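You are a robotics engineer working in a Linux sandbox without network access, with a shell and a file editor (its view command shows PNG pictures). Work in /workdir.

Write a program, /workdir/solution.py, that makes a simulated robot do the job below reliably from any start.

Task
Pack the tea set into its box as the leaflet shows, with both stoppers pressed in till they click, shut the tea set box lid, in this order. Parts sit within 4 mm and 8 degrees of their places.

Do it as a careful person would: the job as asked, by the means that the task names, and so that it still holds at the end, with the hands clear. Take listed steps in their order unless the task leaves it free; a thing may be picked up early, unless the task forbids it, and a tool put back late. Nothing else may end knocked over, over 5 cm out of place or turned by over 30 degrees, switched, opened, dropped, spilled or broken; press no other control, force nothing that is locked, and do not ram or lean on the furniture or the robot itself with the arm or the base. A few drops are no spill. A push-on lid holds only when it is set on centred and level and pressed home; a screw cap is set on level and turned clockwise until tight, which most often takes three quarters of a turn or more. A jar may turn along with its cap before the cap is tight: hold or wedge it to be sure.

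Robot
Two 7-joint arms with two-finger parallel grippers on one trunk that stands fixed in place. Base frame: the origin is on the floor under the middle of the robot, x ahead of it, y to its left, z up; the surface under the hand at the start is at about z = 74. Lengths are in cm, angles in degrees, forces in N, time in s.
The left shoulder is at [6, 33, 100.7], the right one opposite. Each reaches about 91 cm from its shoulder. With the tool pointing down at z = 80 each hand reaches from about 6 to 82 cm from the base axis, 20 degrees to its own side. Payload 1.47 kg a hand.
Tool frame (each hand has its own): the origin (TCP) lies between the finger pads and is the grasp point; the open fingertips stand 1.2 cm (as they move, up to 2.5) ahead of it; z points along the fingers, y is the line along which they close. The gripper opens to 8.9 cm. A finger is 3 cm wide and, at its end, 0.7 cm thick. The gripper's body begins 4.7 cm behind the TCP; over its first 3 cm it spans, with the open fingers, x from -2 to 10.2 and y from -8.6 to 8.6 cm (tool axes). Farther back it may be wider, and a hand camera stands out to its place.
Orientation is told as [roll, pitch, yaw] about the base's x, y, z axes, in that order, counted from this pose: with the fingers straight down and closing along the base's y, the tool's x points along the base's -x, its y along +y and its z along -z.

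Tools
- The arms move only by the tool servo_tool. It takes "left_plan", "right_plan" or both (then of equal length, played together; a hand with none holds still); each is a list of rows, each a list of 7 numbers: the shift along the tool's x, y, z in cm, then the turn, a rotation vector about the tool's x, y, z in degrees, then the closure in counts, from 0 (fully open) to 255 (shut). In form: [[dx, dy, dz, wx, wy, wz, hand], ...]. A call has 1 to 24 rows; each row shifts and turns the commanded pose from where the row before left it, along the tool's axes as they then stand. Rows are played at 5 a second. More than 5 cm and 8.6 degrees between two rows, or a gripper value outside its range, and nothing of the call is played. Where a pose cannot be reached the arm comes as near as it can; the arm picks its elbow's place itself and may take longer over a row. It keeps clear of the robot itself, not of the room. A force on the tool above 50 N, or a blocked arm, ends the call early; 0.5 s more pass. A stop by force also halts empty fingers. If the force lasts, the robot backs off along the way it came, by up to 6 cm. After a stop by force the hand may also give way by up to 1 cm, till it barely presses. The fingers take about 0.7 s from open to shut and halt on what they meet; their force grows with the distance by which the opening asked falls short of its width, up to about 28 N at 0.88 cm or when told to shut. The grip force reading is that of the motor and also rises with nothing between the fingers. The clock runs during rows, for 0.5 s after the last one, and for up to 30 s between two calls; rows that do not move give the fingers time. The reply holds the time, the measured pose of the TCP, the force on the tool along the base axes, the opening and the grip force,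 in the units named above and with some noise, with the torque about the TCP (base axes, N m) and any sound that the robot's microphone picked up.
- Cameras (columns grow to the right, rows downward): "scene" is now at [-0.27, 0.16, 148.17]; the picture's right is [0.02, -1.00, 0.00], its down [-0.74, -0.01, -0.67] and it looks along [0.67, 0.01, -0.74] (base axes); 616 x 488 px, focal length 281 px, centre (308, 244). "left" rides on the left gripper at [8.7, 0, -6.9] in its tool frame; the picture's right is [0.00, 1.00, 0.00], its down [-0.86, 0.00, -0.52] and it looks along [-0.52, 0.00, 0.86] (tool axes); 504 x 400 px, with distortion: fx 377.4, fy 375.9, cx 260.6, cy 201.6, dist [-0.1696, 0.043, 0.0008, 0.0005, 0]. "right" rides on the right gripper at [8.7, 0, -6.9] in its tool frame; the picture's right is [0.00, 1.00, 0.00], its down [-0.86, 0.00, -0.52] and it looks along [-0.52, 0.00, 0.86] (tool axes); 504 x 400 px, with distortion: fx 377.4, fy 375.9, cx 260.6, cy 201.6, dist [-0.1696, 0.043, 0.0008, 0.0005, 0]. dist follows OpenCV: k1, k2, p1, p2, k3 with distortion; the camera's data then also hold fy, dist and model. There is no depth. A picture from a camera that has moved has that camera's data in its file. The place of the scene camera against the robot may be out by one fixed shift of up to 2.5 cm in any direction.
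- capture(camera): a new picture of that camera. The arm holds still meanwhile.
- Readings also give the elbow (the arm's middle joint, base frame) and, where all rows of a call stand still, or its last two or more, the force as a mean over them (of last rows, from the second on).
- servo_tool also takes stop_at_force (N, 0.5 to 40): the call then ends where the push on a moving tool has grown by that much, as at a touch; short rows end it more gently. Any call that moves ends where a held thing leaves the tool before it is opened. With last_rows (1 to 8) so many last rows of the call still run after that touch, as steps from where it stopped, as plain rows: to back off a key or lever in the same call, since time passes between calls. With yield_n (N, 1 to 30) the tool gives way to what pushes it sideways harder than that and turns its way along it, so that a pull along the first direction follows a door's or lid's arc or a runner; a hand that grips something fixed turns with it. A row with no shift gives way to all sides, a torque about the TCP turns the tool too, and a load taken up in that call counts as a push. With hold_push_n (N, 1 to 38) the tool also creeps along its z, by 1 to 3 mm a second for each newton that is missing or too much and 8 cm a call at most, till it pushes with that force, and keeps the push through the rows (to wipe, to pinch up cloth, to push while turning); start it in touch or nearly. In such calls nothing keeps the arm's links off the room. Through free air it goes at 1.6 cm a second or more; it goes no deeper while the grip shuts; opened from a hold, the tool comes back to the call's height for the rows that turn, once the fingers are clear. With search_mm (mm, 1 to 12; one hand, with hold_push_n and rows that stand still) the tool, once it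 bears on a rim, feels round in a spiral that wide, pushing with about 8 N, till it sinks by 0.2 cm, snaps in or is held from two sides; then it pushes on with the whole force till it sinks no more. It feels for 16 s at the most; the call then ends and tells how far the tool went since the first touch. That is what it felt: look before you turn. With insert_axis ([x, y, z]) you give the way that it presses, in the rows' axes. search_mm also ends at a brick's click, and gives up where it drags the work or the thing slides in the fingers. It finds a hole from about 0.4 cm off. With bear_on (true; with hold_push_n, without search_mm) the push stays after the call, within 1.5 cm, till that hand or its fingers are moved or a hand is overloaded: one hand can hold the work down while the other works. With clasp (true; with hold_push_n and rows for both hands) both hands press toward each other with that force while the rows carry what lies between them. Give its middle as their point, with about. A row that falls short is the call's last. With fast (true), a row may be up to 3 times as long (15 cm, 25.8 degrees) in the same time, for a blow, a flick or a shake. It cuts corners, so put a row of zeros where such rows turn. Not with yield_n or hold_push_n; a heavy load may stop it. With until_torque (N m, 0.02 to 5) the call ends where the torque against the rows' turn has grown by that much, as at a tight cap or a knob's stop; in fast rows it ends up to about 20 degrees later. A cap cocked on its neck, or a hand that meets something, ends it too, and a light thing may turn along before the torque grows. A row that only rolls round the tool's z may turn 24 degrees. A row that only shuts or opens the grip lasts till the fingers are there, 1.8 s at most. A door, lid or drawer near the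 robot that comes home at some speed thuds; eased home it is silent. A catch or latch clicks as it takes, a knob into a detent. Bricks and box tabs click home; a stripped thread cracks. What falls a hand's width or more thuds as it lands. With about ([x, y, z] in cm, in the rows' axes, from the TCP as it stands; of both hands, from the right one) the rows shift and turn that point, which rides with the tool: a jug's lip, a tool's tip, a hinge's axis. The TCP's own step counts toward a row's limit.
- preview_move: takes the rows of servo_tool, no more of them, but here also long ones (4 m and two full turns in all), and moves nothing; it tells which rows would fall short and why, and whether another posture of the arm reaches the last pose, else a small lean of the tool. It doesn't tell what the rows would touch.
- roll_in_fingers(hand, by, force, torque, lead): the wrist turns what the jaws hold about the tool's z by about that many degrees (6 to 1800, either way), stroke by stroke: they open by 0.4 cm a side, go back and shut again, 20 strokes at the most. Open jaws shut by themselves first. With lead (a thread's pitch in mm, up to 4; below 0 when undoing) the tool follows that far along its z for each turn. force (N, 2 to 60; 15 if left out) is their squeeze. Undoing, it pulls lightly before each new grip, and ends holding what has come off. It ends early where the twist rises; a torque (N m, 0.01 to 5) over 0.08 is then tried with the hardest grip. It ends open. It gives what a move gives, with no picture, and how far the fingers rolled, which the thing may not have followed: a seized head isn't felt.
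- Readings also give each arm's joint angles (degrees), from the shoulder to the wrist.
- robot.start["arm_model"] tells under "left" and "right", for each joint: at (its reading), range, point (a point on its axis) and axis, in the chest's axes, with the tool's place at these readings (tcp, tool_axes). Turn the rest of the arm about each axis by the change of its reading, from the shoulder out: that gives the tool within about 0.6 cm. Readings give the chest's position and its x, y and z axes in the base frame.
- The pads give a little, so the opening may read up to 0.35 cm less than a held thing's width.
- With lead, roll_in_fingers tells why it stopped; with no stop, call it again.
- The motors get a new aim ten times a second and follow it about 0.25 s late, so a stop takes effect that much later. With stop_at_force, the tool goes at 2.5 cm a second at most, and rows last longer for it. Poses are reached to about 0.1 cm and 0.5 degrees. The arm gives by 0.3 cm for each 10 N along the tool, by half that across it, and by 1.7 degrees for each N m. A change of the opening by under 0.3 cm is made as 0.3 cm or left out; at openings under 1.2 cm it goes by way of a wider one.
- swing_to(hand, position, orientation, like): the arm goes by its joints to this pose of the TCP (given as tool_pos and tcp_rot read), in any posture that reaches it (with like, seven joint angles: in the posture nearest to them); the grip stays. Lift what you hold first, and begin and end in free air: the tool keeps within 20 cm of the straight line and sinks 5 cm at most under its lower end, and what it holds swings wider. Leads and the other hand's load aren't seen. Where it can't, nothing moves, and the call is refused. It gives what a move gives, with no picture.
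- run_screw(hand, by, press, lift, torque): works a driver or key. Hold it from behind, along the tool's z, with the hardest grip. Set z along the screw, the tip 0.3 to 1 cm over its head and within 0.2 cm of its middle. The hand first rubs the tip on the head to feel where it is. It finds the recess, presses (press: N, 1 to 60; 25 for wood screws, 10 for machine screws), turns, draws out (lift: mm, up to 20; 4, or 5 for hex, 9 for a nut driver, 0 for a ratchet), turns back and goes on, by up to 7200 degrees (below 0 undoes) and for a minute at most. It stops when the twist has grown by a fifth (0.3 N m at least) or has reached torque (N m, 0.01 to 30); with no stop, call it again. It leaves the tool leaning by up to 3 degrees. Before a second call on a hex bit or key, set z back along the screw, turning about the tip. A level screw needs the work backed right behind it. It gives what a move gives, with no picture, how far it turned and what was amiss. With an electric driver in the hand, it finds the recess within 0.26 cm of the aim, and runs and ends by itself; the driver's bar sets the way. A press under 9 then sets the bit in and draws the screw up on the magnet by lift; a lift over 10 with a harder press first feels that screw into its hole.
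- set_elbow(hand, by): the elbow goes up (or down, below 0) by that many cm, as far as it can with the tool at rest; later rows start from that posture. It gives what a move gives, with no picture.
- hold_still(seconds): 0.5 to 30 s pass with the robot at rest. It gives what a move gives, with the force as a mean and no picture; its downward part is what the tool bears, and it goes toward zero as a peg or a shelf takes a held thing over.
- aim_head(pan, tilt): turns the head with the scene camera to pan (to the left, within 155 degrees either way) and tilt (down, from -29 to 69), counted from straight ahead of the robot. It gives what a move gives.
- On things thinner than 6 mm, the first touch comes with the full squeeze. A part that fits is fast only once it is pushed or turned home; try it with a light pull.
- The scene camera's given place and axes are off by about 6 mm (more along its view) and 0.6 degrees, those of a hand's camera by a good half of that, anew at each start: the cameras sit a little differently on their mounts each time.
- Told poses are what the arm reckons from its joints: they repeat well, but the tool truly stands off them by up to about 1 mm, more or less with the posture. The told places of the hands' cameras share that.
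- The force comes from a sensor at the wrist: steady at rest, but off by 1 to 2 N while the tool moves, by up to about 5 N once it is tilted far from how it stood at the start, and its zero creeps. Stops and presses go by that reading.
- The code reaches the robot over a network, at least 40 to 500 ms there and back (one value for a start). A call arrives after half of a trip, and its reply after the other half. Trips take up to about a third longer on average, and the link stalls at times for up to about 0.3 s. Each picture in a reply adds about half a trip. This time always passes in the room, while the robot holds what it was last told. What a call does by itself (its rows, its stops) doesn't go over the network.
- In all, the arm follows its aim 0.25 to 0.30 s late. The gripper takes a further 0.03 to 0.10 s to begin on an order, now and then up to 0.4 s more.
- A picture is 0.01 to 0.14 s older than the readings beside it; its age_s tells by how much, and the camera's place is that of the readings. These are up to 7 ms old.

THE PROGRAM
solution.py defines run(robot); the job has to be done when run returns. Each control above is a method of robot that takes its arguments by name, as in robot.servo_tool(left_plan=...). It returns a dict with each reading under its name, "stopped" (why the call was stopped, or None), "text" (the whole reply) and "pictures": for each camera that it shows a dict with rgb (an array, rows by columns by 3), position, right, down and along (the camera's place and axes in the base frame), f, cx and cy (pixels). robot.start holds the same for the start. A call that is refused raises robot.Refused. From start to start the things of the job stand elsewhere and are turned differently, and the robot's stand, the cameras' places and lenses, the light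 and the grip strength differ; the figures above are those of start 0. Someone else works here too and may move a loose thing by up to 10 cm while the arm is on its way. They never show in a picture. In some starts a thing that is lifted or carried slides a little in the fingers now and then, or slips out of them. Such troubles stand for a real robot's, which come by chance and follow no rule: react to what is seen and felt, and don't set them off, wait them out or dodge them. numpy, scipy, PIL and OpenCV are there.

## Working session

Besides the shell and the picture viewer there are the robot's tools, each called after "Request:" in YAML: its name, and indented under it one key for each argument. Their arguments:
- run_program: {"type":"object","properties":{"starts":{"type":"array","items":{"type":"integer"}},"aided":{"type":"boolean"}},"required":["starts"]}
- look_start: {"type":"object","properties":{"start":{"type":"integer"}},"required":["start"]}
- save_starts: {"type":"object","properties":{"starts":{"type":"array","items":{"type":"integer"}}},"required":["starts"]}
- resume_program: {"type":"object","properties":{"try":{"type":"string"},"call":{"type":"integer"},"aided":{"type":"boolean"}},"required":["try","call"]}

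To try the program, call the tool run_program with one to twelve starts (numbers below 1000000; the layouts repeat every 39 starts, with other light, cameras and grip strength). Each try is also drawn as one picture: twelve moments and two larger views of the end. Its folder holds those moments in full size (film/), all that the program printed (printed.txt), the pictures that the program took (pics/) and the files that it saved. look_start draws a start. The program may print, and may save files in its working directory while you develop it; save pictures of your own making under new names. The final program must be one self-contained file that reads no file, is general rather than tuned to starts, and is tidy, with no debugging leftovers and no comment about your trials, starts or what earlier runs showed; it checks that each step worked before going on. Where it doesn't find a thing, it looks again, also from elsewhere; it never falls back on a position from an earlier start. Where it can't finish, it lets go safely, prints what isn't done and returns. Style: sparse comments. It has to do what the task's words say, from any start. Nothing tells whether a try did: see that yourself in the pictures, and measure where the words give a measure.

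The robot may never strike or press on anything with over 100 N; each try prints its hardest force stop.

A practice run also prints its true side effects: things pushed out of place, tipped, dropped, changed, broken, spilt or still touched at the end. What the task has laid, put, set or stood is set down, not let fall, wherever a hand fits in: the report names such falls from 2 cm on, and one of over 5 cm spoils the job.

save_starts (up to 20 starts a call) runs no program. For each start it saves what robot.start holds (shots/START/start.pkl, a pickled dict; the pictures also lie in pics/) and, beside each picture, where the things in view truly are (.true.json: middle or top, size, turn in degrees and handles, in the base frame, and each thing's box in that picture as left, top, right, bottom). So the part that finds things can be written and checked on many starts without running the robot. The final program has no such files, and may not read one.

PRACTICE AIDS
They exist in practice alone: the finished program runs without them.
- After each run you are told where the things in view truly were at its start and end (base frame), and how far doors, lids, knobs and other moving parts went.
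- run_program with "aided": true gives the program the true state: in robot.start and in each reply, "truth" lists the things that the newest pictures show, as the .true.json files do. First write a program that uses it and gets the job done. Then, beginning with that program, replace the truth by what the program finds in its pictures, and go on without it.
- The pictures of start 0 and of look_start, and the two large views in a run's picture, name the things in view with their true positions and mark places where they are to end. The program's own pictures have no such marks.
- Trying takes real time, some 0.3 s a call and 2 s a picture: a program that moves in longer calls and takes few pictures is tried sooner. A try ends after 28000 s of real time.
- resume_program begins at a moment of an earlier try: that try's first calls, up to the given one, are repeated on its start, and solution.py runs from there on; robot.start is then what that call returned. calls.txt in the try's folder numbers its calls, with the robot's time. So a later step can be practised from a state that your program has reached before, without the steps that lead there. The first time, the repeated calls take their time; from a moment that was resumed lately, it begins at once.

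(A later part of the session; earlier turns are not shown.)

```bash
cd /workdir; grep -E "^(down|grip|lifted|set|refused|[0-9]+\.[0-9]$)" runs/008_start24/printed.txt | cut -c1-150; python3 dev/mk.py 008 6 0.65 0:36
```

```text
down 43.0 [61.3, 31.99, 78.1] [0.0, 0.0, 140.7] [0.5, 30.2, 0.7, 108.5, -0.6, 41.3, -37.8] [0.2, -0.2, 0.2] 8.89 None
grip 44.6 [61.37, 31.86, 78.26] [-0.1, 0.0, 141.2] [0.6, 30.1, 0.6, 108.3, -0.5, 41.5, -37.3] [-0.8, 1.3, 2.7] 7.17 None
26.0
lifted 46.1 [61.13, 31.97, 89.74] [0.3, 0.3, 140.6] [-0.1, 19.2, 1.1, 103.9, 0.1, 56.9, -38.4] [0.1, 0.4, -0.8] 7.17 None
set 59.9 [61.3, 31.91, 78.61] [0.0, 0.1, 140.7] [-0.2, 29.6, 1.4, 108.4, -0.9, 41.9, -37.6] [0.2, 0.5, -0.3] 7.03 stopped in row 4 (left hand): the fo
down 70.2 [41.83, 6.13, 76.91] [0.4, 0.3, 180.0] [36.6, 16.2, 0.3, 134.0, 0.0, 29.4, 36.7] [0.3, 0.1, 0.7] 6.05 None
grip 71.2 [41.84, 6.08, 77.17] [-0.2, -0.1, 179.9] [36.7, 16.1, 0.1, 133.2, -0.3, 30.8, 37.1] [-3.5, 2.5, 15.4] 3.39 None
9.0
lifted 72.5 [41.69, 6.33, 85.4] [-0.1, -0.1, -180.0] [36.3, 4.9, 0.5, 131.3, -0.1, 44.0, 36.9] [-0.2, 0.4, -0.3] 2.97 stopped in row 3 (left hand): th
set 84.1 [41.75, 6.22, 76.51] [0.1, 0.0, -179.6] [34.6, 16.8, 2.1, 133.9, -1.1, 29.2, 38.0] [-0.1, 0.5, 0.0] 2.97 None
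down 93.9 [48.56, 33.48, 79.05] [-0.3, 0.1, 179.9] [13.0, 10.1, -13.2, 138.1, 3.8, 32.0, -3.3] [0.5, 0.1, 0.3] 7.56 None
grip 95.5 [48.48, 33.47, 79.08] [0.2, -0.3, -179.7] [12.7, 10.2, -13.1, 137.9, 4.6, 32.6, -3.8] [-0.6, -0.2, 0.3] 5.39 None
27.8
lifted 97.1 [48.45, 33.55, 90.0] [0.1, 0.1, 179.8] [12.9, -3.8, -13.6, 132.9, -1.0, 50.7, -0.2] [0.0, 0.1, -0.4] 5.39 None
set 110.2 [48.56, 33.49, 79.1] [-0.1, -0.2, 179.8] [10.2, 10.1, -10.6, 137.8, 3.3, 32.4, -3.2] [-0.6, 0.1, 0.4] 5.39 stopped in row 8 (left hand): the
down 120.2 [43.3, 13.62, 77.47] [0.2, -0.1, 134.9] [24.0, 11.7, 3.3, 139.3, -1.1, 29.2, -16.8] [-0.2, 0.7, 0.4] 6.12 None
grip 121.8 [43.32, 13.59, 77.44] [-0.1, -0.3, 135.5] [24.4, 11.9, 3.1, 139.0, -1.8, 29.4, -15.6] [-0.7, -0.1, 3.5] 3.88 None
22.3
lifted 123.3 [43.16, 13.67, 89.92] [-0.1, 0.1, 135.0] [23.6, -4.6, 3.9, 134.0, 0.3, 50.5, -17.7] [0.1, 0.1, -0.8] 3.88 None
set 137.0 [43.25, 13.6, 77.43] [0.2, -0.3, 134.7] [26.4, 11.8, 1.0, 139.1, -0.3, 29.4, -17.6] [0.3, 0.6, 0.3] 3.88 stopped in row 7 (left hand): the f
down 148.2 [26.82, 9.53, 77.55] [-0.4, 0.0, -90.3] [44.0, -4.8, 4.5, 160.6, 1.7, 24.5, 136.7] [0.3, 0.3, 0.5] 6.16 None
grip 149.3 [26.82, 9.52, 77.58] [0.1, 0.0, -89.8] [43.9, -5.0, 4.7, 160.9, 0.9, 24.1, 138.1] [-0.3, 0.6, 0.5] 3.95 None
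22.2
lifted 150.8 [26.86, 9.56, 90.05] [0.1, 0.0, -89.7] [45.8, -26.1, 2.6, 153.5, 1.3, 52.6, 137.6] [0.3, 0.4, -0.7] 3.95 None
set 160.3 [26.87, 9.53, 77.63] [0.1, 0.0, -90.0] [43.8, -5.0, 4.8, 160.8, 1.0, 24.2, 137.7] [0.5, 0.5, -0.1] 3.95 stopped in row 7 (left hand): the fo
down 181.5 [26.98, -11.69, 80.08] [0.1, 0.1, 128.6] [42.4, -13.4, 3.3, 163.0, 1.4, 30.4, 95.8] [-0.2, -0.4, 0.1] 7.28 None
grip 183.1 [26.98, -11.71, 80.07] [-0.3, -0.3, 129.1] [42.6, -13.6, 2.9, 163.4, 1.9, 29.9, 94.6] [0.1, -0.1, 0.0] 5.35 None
26.8
lifted 184.5 [26.97, -11.7, 89.99] [0.1, 0.0, 129.1] [43.5, -29.4, 1.9, 155.9, 1.1, 53.7, 95.4] [-0.5, -0.5, -0.1] 4.27 stopped in row 3 (right hand):
set 193.2 [27.09, -11.6, 81.58] [0.3, -0.1, 129.0] [42.1, -16.1, 3.6, 162.0, 2.0, 34.4, 94.9] [-0.7, -0.4, 2.0] 4.27 stopped in row 2 (right hand): th
down 203.2 [59.25, -27.29, 77.45] [-0.2, 0.0, -179.8] [6.2, 28.2, -0.1, 113.1, 0.5, 38.7, 5.5] [-0.1, 0.0, 0.3] 7.88 None
grip 204.2 [59.29, -27.25, 77.46] [0.3, 0.0, -179.8] [6.6, 28.4, -0.4, 112.8, -0.1, 38.9, 6.1] [-0.1, 0.3, 0.3] 5.88 None
25.3
lifted 205.7 [59.25, -27.43, 89.92] [-0.2, -0.4, 179.7] [6.2, 16.5, -0.4, 107.4, 0.4, 56.5, 6.0] [-0.1, -0.2, -0.5] 5.88 None
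set 219.3 [59.27, -27.29, 77.46] [0.1, 0.0, -179.8] [6.4, 28.3, -0.2, 113.0, 0.0, 38.7, 5.9] [-0.4, -0.2, 0.6] 5.88 stopped in row 7 (right hand): the
down 229.7 [37.64, -19.03, 78.07] [0.1, 0.2, 179.7] [22.4, -0.7, 1.4, 154.6, -0.3, 26.0, 24.4] [0.2, 0.0, 0.2] 7.1 None
grip 231.3 [37.8, -18.99, 78.09] [-0.1, -0.3, -179.8] [22.3, -0.3, 1.4, 154.0, 0.5, 26.6, 23.1] [-1.3, -0.3, 3.2] 4.97 None
22.0
lifted 233.1 [37.66, -19.0, 89.97] [-0.1, -0.2, 179.7] [22.0, -18.9, 1.8, 147.7, 0.9, 51.3, 23.4] [0.0, -0.2, -0.2] 4.97 None
set 245.9 [37.72, -18.96, 78.07] [0.0, 0.1, 179.9] [24.6, -0.6, -0.7, 154.4, 0.0, 26.1, 23.9] [0.1, -0.4, 0.8] 4.93 stopped in row 7 (right hand): the
down 257.6 [24.57, -1.52, 77.91] [0.0, -0.1, 179.9] [55.8, 2.8, 3.6, 150.6, -0.2, 26.7, 59.7] [-0.2, 0.0, 0.1] 5.39 None
grip 259.2 [24.47, -1.59, 77.92] [0.1, 0.4, 180.0] [56.0, 2.5, 3.6, 150.9, -1.3, 26.5, 60.8] [-0.2, -0.6, 3.0] 3.08 None
16.8
lifted 260.7 [24.51, -1.73, 89.95] [-0.2, 0.1, -179.8] [55.1, -15.5, 4.2, 144.8, 1.4, 50.4, 58.1] [-0.2, 0.3, 0.1] 3.08 None
set 271.7 [24.57, -1.6, 77.94] [0.0, 0.1, 179.9] [55.5, 2.6, 3.9, 150.7, -0.7, 26.6, 60.1] [-0.2, -0.1, 0.9] 3.08 stopped in row 7 (right hand): the f
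down 281.9 [55.8, -44.84, 77.16] [0.0, 0.1, 141.6] [-12.7, 25.1, -0.7, 119.0, 0.5, 35.8, 24.6] [0.0, -0.2, 0.1] 4.93 None
grip 283.5 [55.77, -44.75, 77.27] [0.0, 0.1, 142.1] [-12.6, 24.9, -0.6, 119.1, 0.5, 36.0, 24.3] [0.0, -0.1, 0.2] 2.97 None
23.8
lifted 284.9 [55.76, -44.8, 89.96] [0.0, 0.0, 142.1] [-12.3, 11.9, -1.1, 113.7, 0.3, 54.4, 24.3] [0.1, -0.2, -0.3] 2.97 None
set 296.9 [55.62, -44.78, 77.21] [-0.1, -0.1, 141.9] [-13.2, 24.8, -0.2, 119.3, 0.3, 36.0, 24.4] [0.1, -0.1, 0.3] 2.97 stopped in row 7 (right hand): 
38
```

View /workdir/dev/v.png

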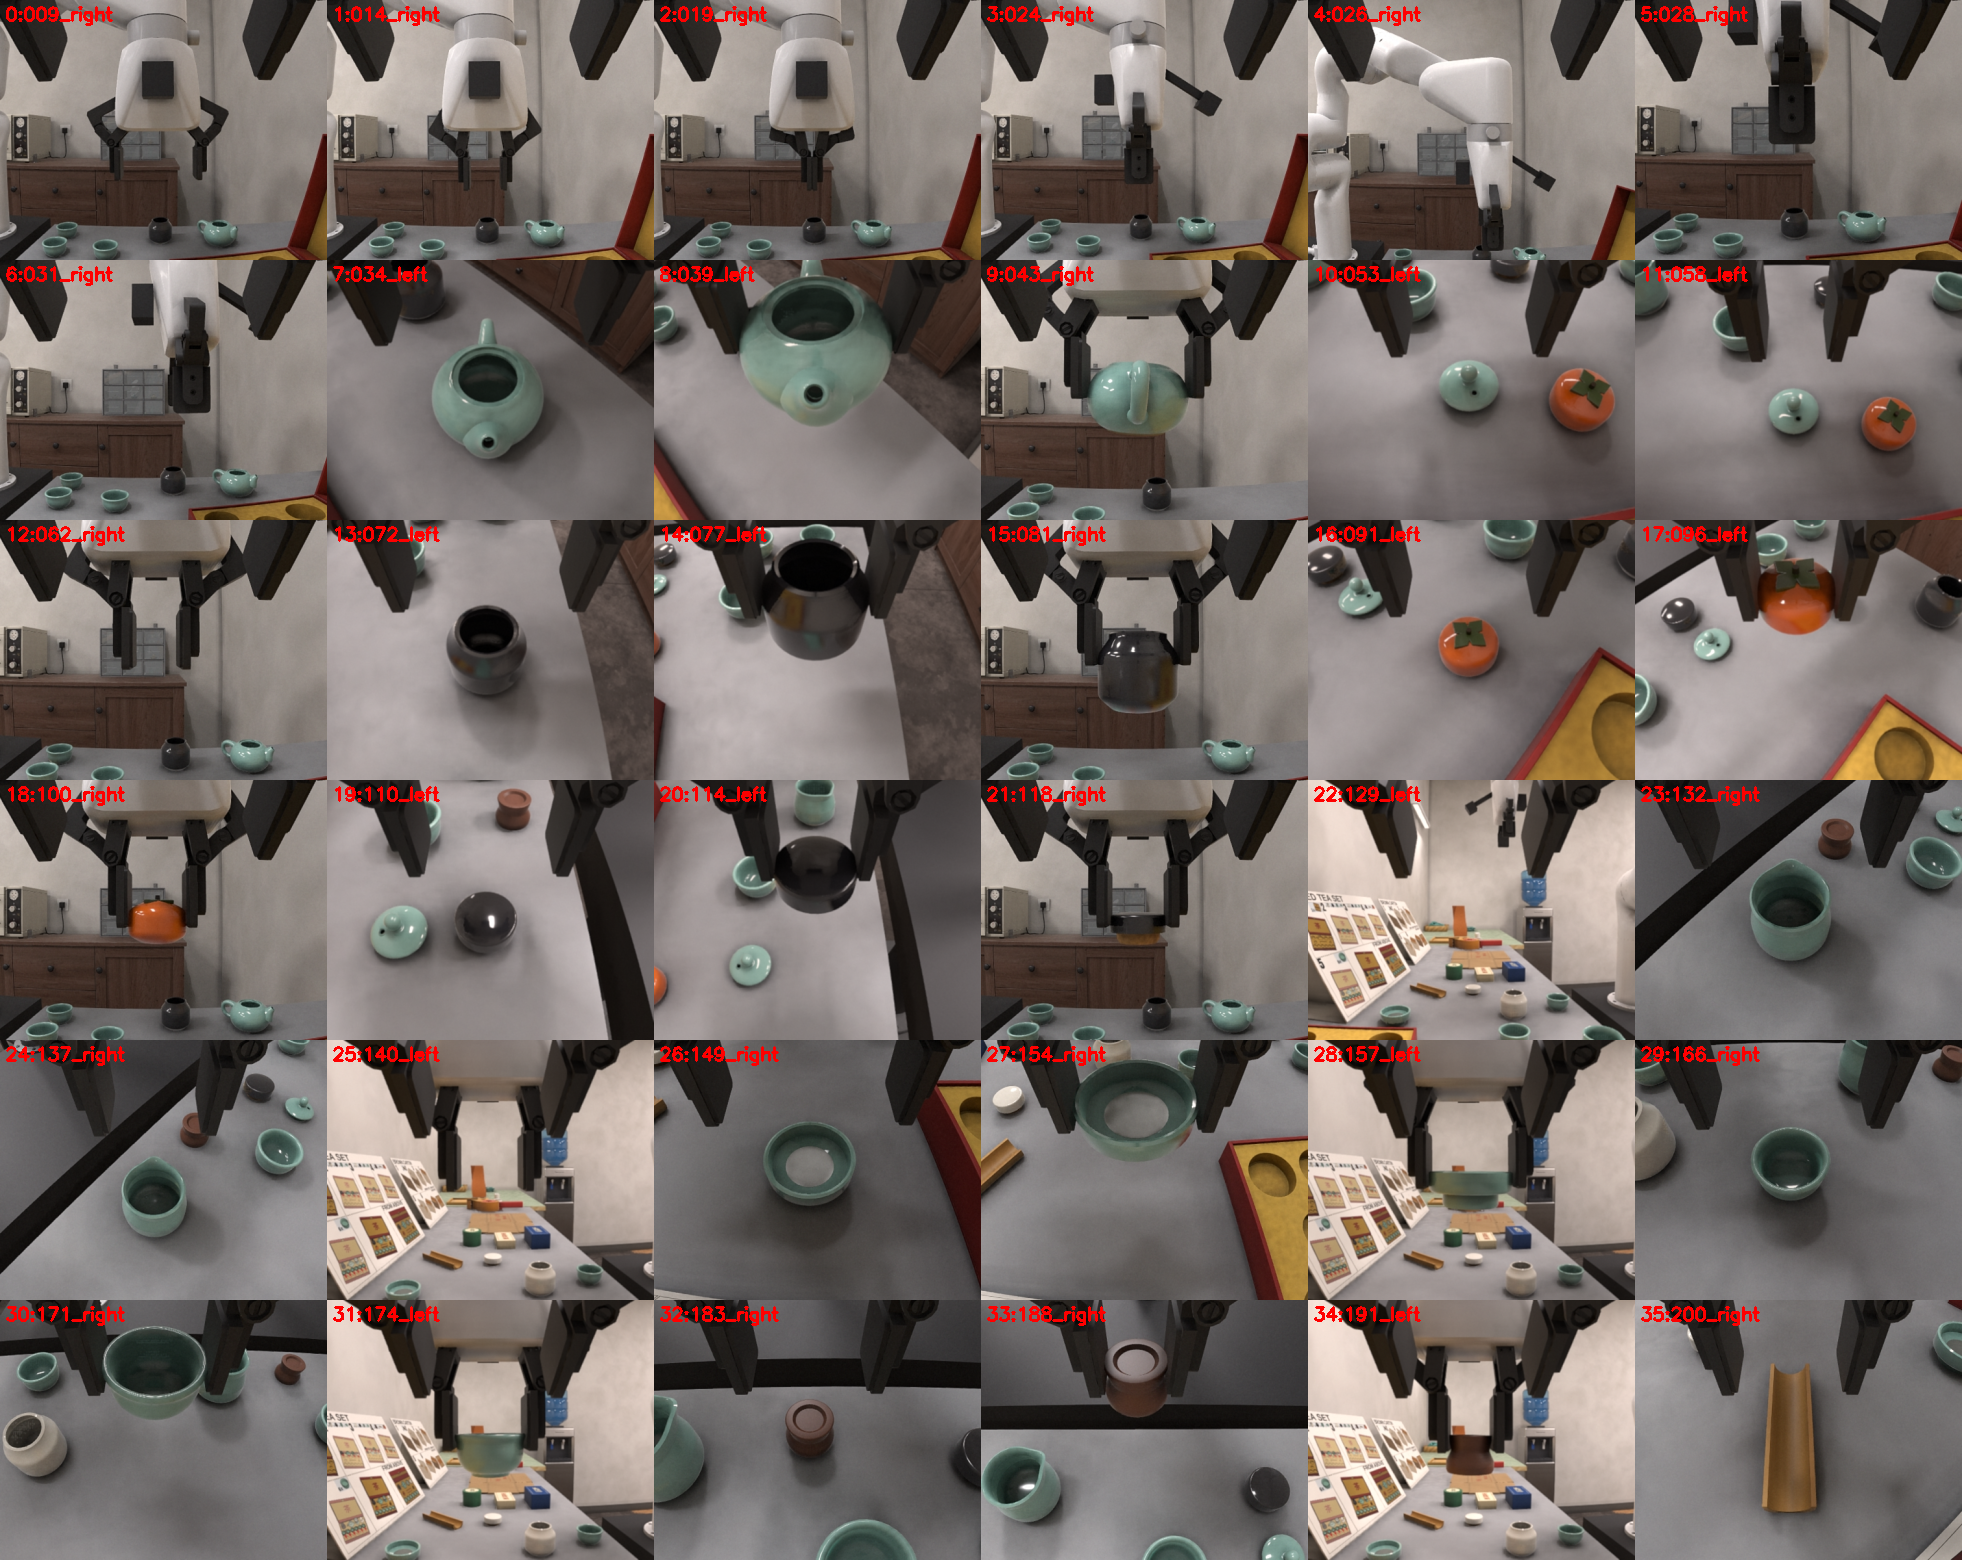

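```bash
cd /workdir; grep -E "STOP" runs/008_start24/printed.txt | sort | uniq -c | cut -c1-350; cat > dev/side.py <<'E'
import pickle,numpy as np,cv2,sys
from cam import *
from kin import rot_of
L=pickle.load(open('/workdir/runs/008_start24/log.pkl','rb'))
def rect(c,o,ex,ez,xr,zr,S,step=1):
    u,v=np.meshgrid(np.arange(xr[0],xr[1],1/S),np.arange(zr[1],zr[0],-1/S))
    m=c.proj(o+u[...,None]*ex+v[...,None]*ez).astype(np.float32)-.5
    im=cv2.remap(c.rgb,m[...,0],m[...,1],cv2.INTER_CUBIC)[...,::-1]
    im=(255*(im/255.)**.6).astype(np.uint8).copy();g=im.copy()
    for x in range(xr[0],xr[1],step): cv2.line(g,((x-xr[0])*S,0),((x-xr[0])*S,im.shape[0]),(255,0,0) if x%5==0 else (0,255,255),1)
    for y in range(zr[0],zr[1],step): cv2.line(g,(0,(zr[1]-y)*S),(im.shape[1],(zr[1]-y)*S),(255,0,0) if y%5==0 else (0,255,255),1)
    return cv2.addWeighted(im,.6,g,.4,0)
D={l[0]:l for l in L}
Z=np.array([0,0,1.]);X=np.array([1.,0,0])
if sys.argv[1]=='hand':
    a=[rect(Cam(D[t][3]),np.array([48,8,95.]),X,Z,(-12,12),(-4,17),26) for t in ('hand_x0','hand_x150','hand_y')]
    b=rect(Cam(D['arm_y'][3]),np.array([48,8,95.]),X,Z,(-24,12),(-4,38),17)
    c=rect(Cam(D['finger_y'][3]),np.array([48,8-4.5,95.]),X,Z,(-5,5),(-3,8),64)
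    out=np.zeros((546+714,624*3,3),np.uint8);out[:546]=np.hstack(a);out[546:,:612]=b;out[546:546+704,700:1340]=c
else:
    ims=[]
    for i,l in enumerate(L):
        if l[0].startswith('side') and l[0][5:] not in('potlid','pitcher'):
            h=L[i-1];p=np.array(h[2][h[1]+'_tool_pos'])
            ims.append(rect(Cam(l[3]),p,X,Z,(-4,4),(-6,2),60))
    out=np.vstack([np.hstack(ims[:4]),np.hstack(ims[4:8])])
cv2.imwrite('v.png' if sys.argv[1]=='hand' else 'v2.png',out)
E
cd dev; python3 side.py hand; python3 side.py parts
```

```text
      1 STOP stopped in row 2 (right hand): the force on the tool changed by as much as was asked; the commanded pose now lies on the row's line, as far along as the tool got
      1 STOP stopped in row 3 (left hand): the held thing left the tool; the commanded pose is now the measured one
      1 STOP stopped in row 3 (right hand): the held thing left the tool; the commanded pose is now the measured one
      1 STOP stopped in row 4 (left hand): the force on the tool changed by as much as was asked; the commanded pose now lies on the row's line, as far along as the tool got
      2 STOP stopped in row 7 (left hand): the force on the tool changed by as much as was asked; the commanded pose now lies on the row's line, as far along as the tool got
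      4 STOP stopped in row 7 (right hand): the force on the tool changed by as much as was asked; the commanded pose now lies on the row's line, as far along as the tool got
      1 STOP stopped in row 8 (left hand): the force on the tool changed by as much as was asked; the commanded pose now lies on the row's line, as far along as the tool got
```

View /workdir/dev/v.png

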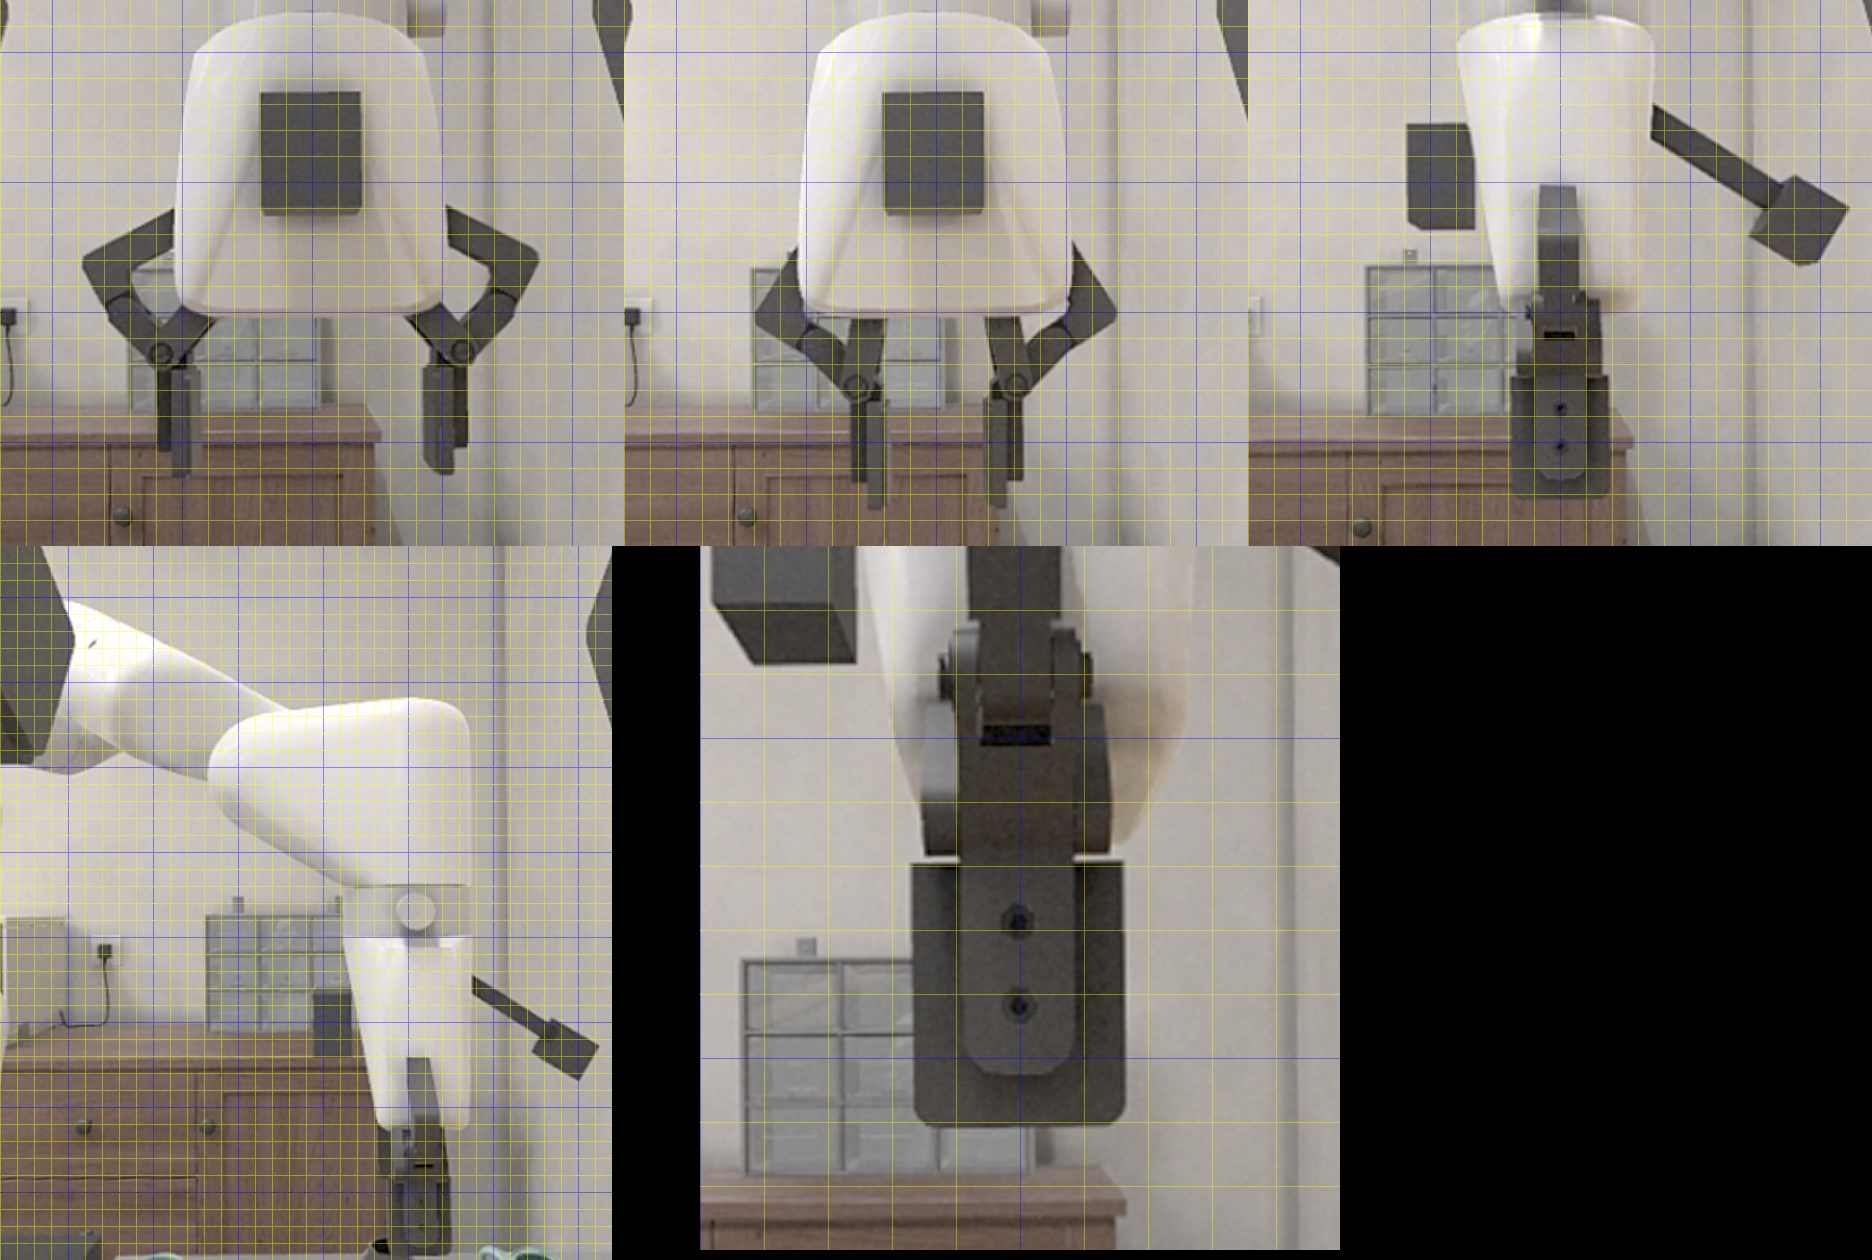

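View /workdir/dev/v2.png

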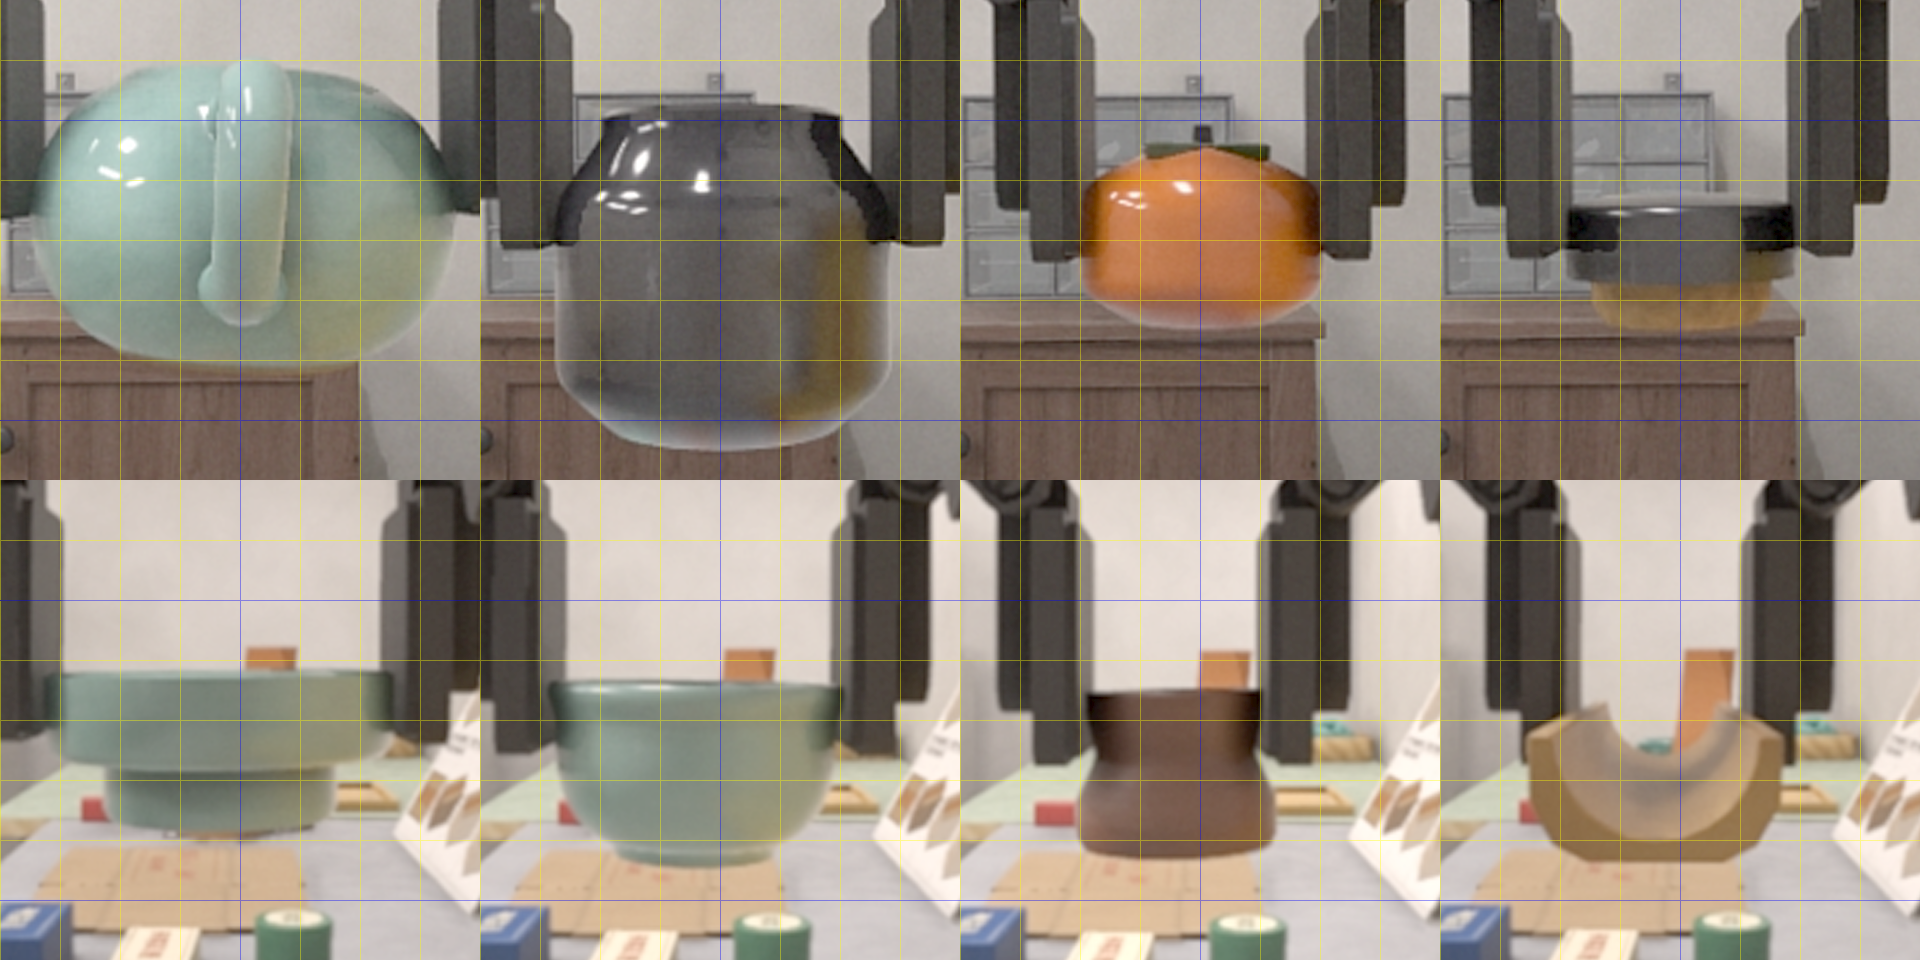

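```bash
cd /workdir; python3 - <<'E'
import cv2,numpy as np
P='runs/008_start24/pics/'
def cr(f,x,y,r): 
    im=cv2.imread(P+f+'.png')[::-1,::-1]; im=cv2.copyMakeBorder(im,100,100,100,100,0)
    return cv2.resize(im[y+100-r:y+100+r,x+100-r:x+100+r],(480,480),interpolation=cv2.INTER_CUBIC)
a=[cr('053_left',248,193,65),cr('058_left',245,233,60),cr('091_left',80,120,50),cr('110_left',110,232,60)]
b=[cr('132_right',240,200,100),cr('137_right',238,242,80),cr('188_right',60,280,80),cr('034_left',245,200,120)]
cv2.imwrite('dev/v.png',np.vstack([np.hstack(a),np.hstack(b)]))
E
```

```text
(no output)
```

View /workdir/dev/v.png

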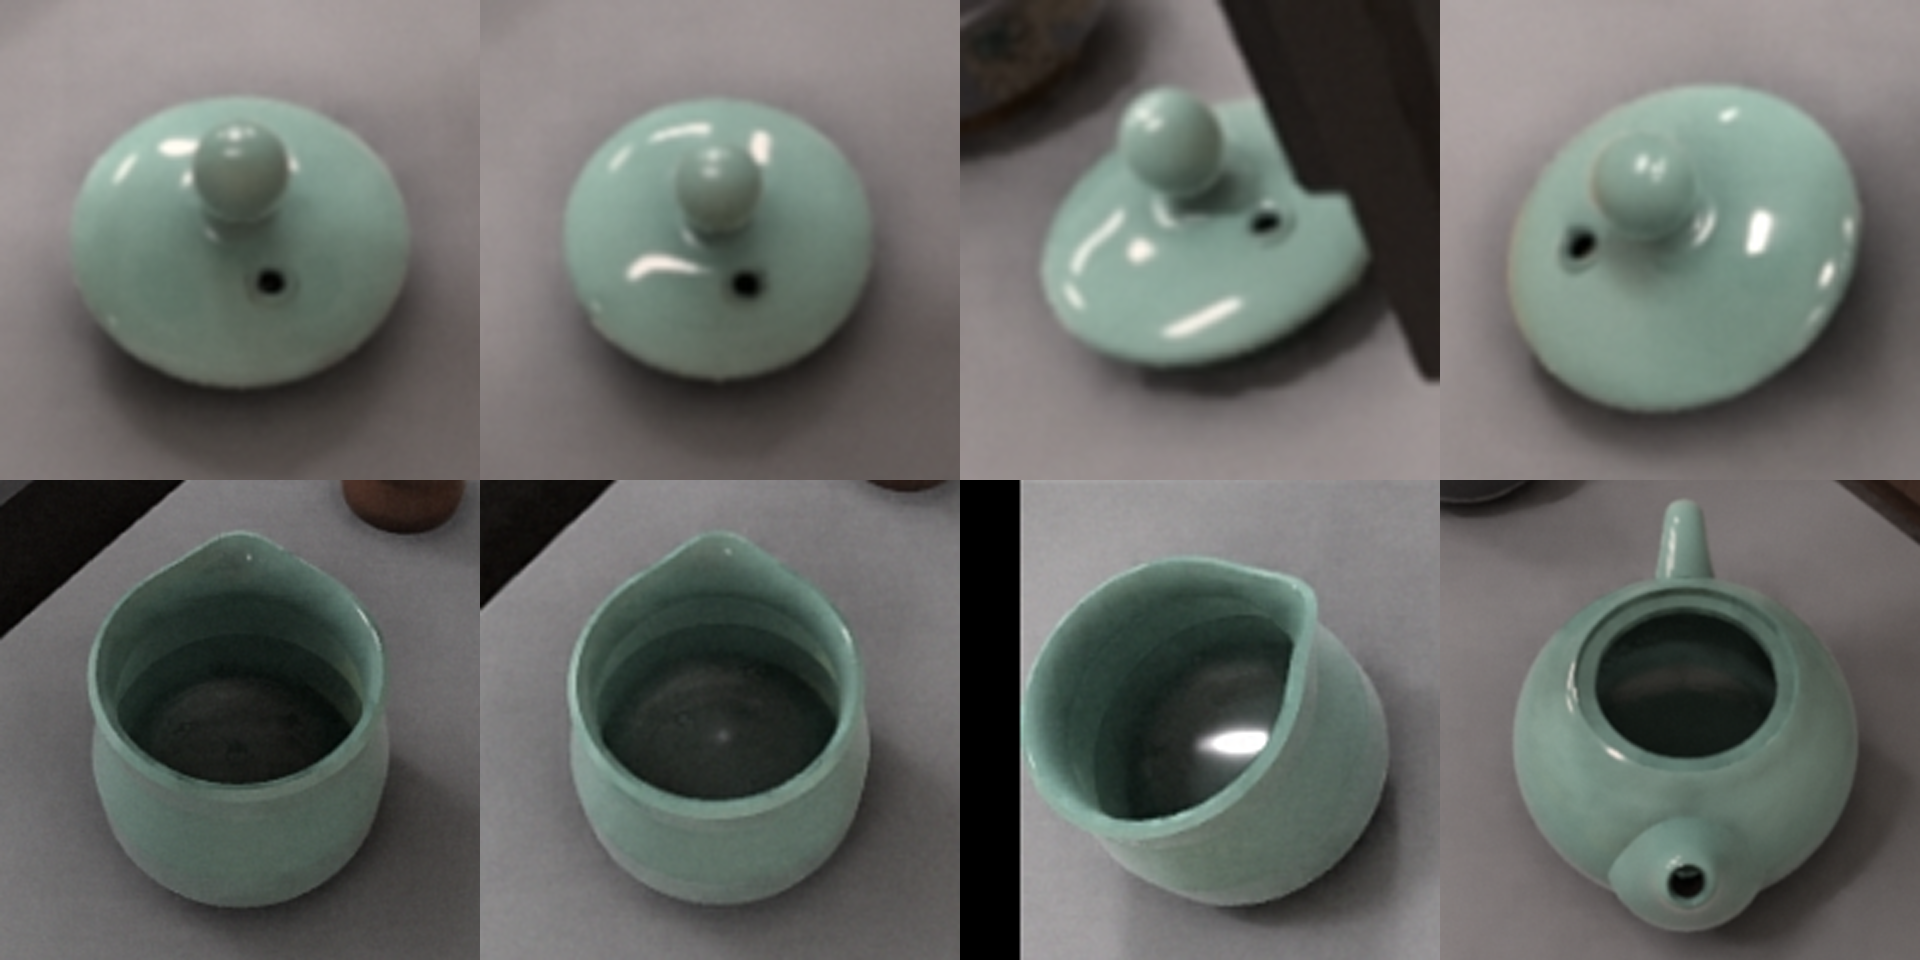

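```bash
cd /workdir; sed -n '/^TIP=/,/^def run/p' solution.py | head -n -1 >> dev/exp_common.py; cat dev/k0.py dev/lib0.py dev/exp_common.py > solution.py; cat >> solution.py <<'E'
def lidtest(b,K):
    h='left';hinge=np.array([55.0,8.5,77.7]);v=np.array([np.cos(np.radians(4)),np.sin(np.radians(4)),0]);Z=np.array([0,0,1.])
    def pt(a,rho,n): 
        a=np.radians(a);return hinge+rho*(-np.cos(a)*v+np.sin(a)*Z)+n*(np.sin(a)*v+np.cos(a)*Z)
    def state():
        r=b.cap('left');print([ (t['now'],t['handles']) for t in r['truth'] if 'now' in t])
    R=swing(b,K,h,[52,8,112],184,10);state()
    swing(b,K,'right',[50,-25,106],90,-40);cap(b,'right','tab')
    R=swing(b,K,h,pt(108,23.3,0)+[2.5,0,8],94,0)
    b.move(h,b.pose(h)[0],R,grip=255)
    tip=np.array([0,0,2.45])
    b.move(h,pt(108,23.2,2.0)+tip,R,step=1,stop_at_force=4);show(b,h,'behind');cap(b,'right','tab')
    for a in (100,92,85,78,70,60):
        b.move(h,pt(a,23.2,1.0)+tip,R,step=.5,stop_at_force=15);show(b,h,'at %d'%a)
        r=b.r.hold_still(seconds=1);print(r['left_wrist_force'],[l for l in r['text'].split('\n') if 'sound' in l or 'heard' in l]);cap(b,'right','lid');print([ (t['now'],t['handles']) for t in b.st2['truth'] if 'now' in t])
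def run(robot):
    b=B(robot); K={h:Kin(robot.start,h) for h in ('left','right')}
    swing(b,K,'right',[35,-45,115],180)
    swing(b,K,'left',[35,35,115],180)
    if robot.start['truth'][0]['centre'][0]<50: return lidtest(b,K)
    jobs=[('left','potlid',(41.8,6.2),180,1.05,1.7),('left','potlid',(41.8,6.2),180,4.0,0.25),
      ('right','pitcher',(27,-11.7),129,5.7,2.8),('right','pitcher',(27,-11.7),129,5.4,3.9),('right','pitcher',(27,-11.7),129,5.3,4.5)]
    last=None
    for h,name,xy,yaw,w,zt in jobs:
        sg=1 if h=='left' else -1; o='right' if h=='left' else 'left'
        if last!=h:
            if last: swing(b,K,h,[35,45*sg,115],180); swing(b,K,o,[35,-45*sg,115],180)
            last=h
            view(b,K,o,[45,6*sg,96],24,90*sg,-59,'pre')
        R=swing(b,K,h,[*xy,88],yaw)
        z=74+zt+TIP(w)
        b.move(h,[*xy,z+5],R,grip=CNT(min(8.88,w+2))); cap(b,h,'above '+name)
        t=[t for t in b.st2['truth'] if name[-3:] in t['name'][-3:] and 'size' in t];print(t);xy=t[0]['centre'][:2]
        b.move(h,[*xy,z+5],R)
        b.move(h,[*xy,z],R,step=1,stop_at_force=5); show(b,h,'down')
        b.move(h,[*xy,z],R,grip=CNT(w-1)); show(b,h,'grip');print(b.st[h+'_grip_force']); pz=b.pose(h)[0]
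        b.move(h,[*xy,z+1],R);show(b,h,'up1');print(b.st[h+'_grip_force'])
        b.move(h,[*xy,90],R);cap(b,h,'held '+name); show(b,h,'lifted')
        if not b.st['stopped']:
            swing(b,K,h,[45,6*sg,97],-90*sg); show(b,h,'shown')
            LOG.append(('holder',h,b.st,None))
            view(b,K,o,[45,6*sg,96],17,90*sg,-59,'side '+name)
            swing(b,K,h,[*xy,90],yaw)
            b.move(h,[*xy,z+1],R); b.move(h,[*xy,z-.3],R,step=.2,stop_at_force=3); show(b,h,'set')
        b.move(h,b.pose(h)[0],R,grip=CNT(min(8.88,w+1.5))); b.move(h,[*xy,88],R)
        pickle.dump(LOG,open('log.pkl','wb'))
    swing(b,K,'left',[35,45,115],180)
    h='right';xy=[42.8,-45.6];R=swing(b,K,h,[*xy,88],180)
    b.move(h,[*xy,82],R,grip=CNT(6.5));cap(b,h,'x');t=[t for t in b.st2['truth'] if 'stopper' in t['name']];print(t);xy=t[0]['centre'][:2]
    z=74+1.15+2.42
    b.move(h,[*xy,82],R);b.move(h,[*xy,z],R,step=1,stop_at_force=5);b.move(h,[*xy,z],R,grip=CNT(3));show(b,h,'grip')
    b.move(h,[*xy,86],R);xy=[35.7,-30.8];b.move(h,[*xy,86],R);b.move(h,[*xy,z+5.3],R);cap(b,h,'x')
    for i in range(16):
        b.st=robot.servo_tool(right_plan=[[0,0,.12,0,0,0,b.grip[h]]]+[[0,0,0,0,0,0,b.grip[h]]]*2);show(b,h,'press')
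        print([l for l in b.st['text'].split('\n') if not l.startswith(('left','right','chest','head','clock'))])
        if b.st['right_wrist_force'][2]>30: break
    b.move(h,b.pose(h)[0],R,grip=CNT(6.5));b.move(h,[*xy,88],R);cap(b,h,'x');print(b.st2['truth'])
E
```

```text
(no output)
```

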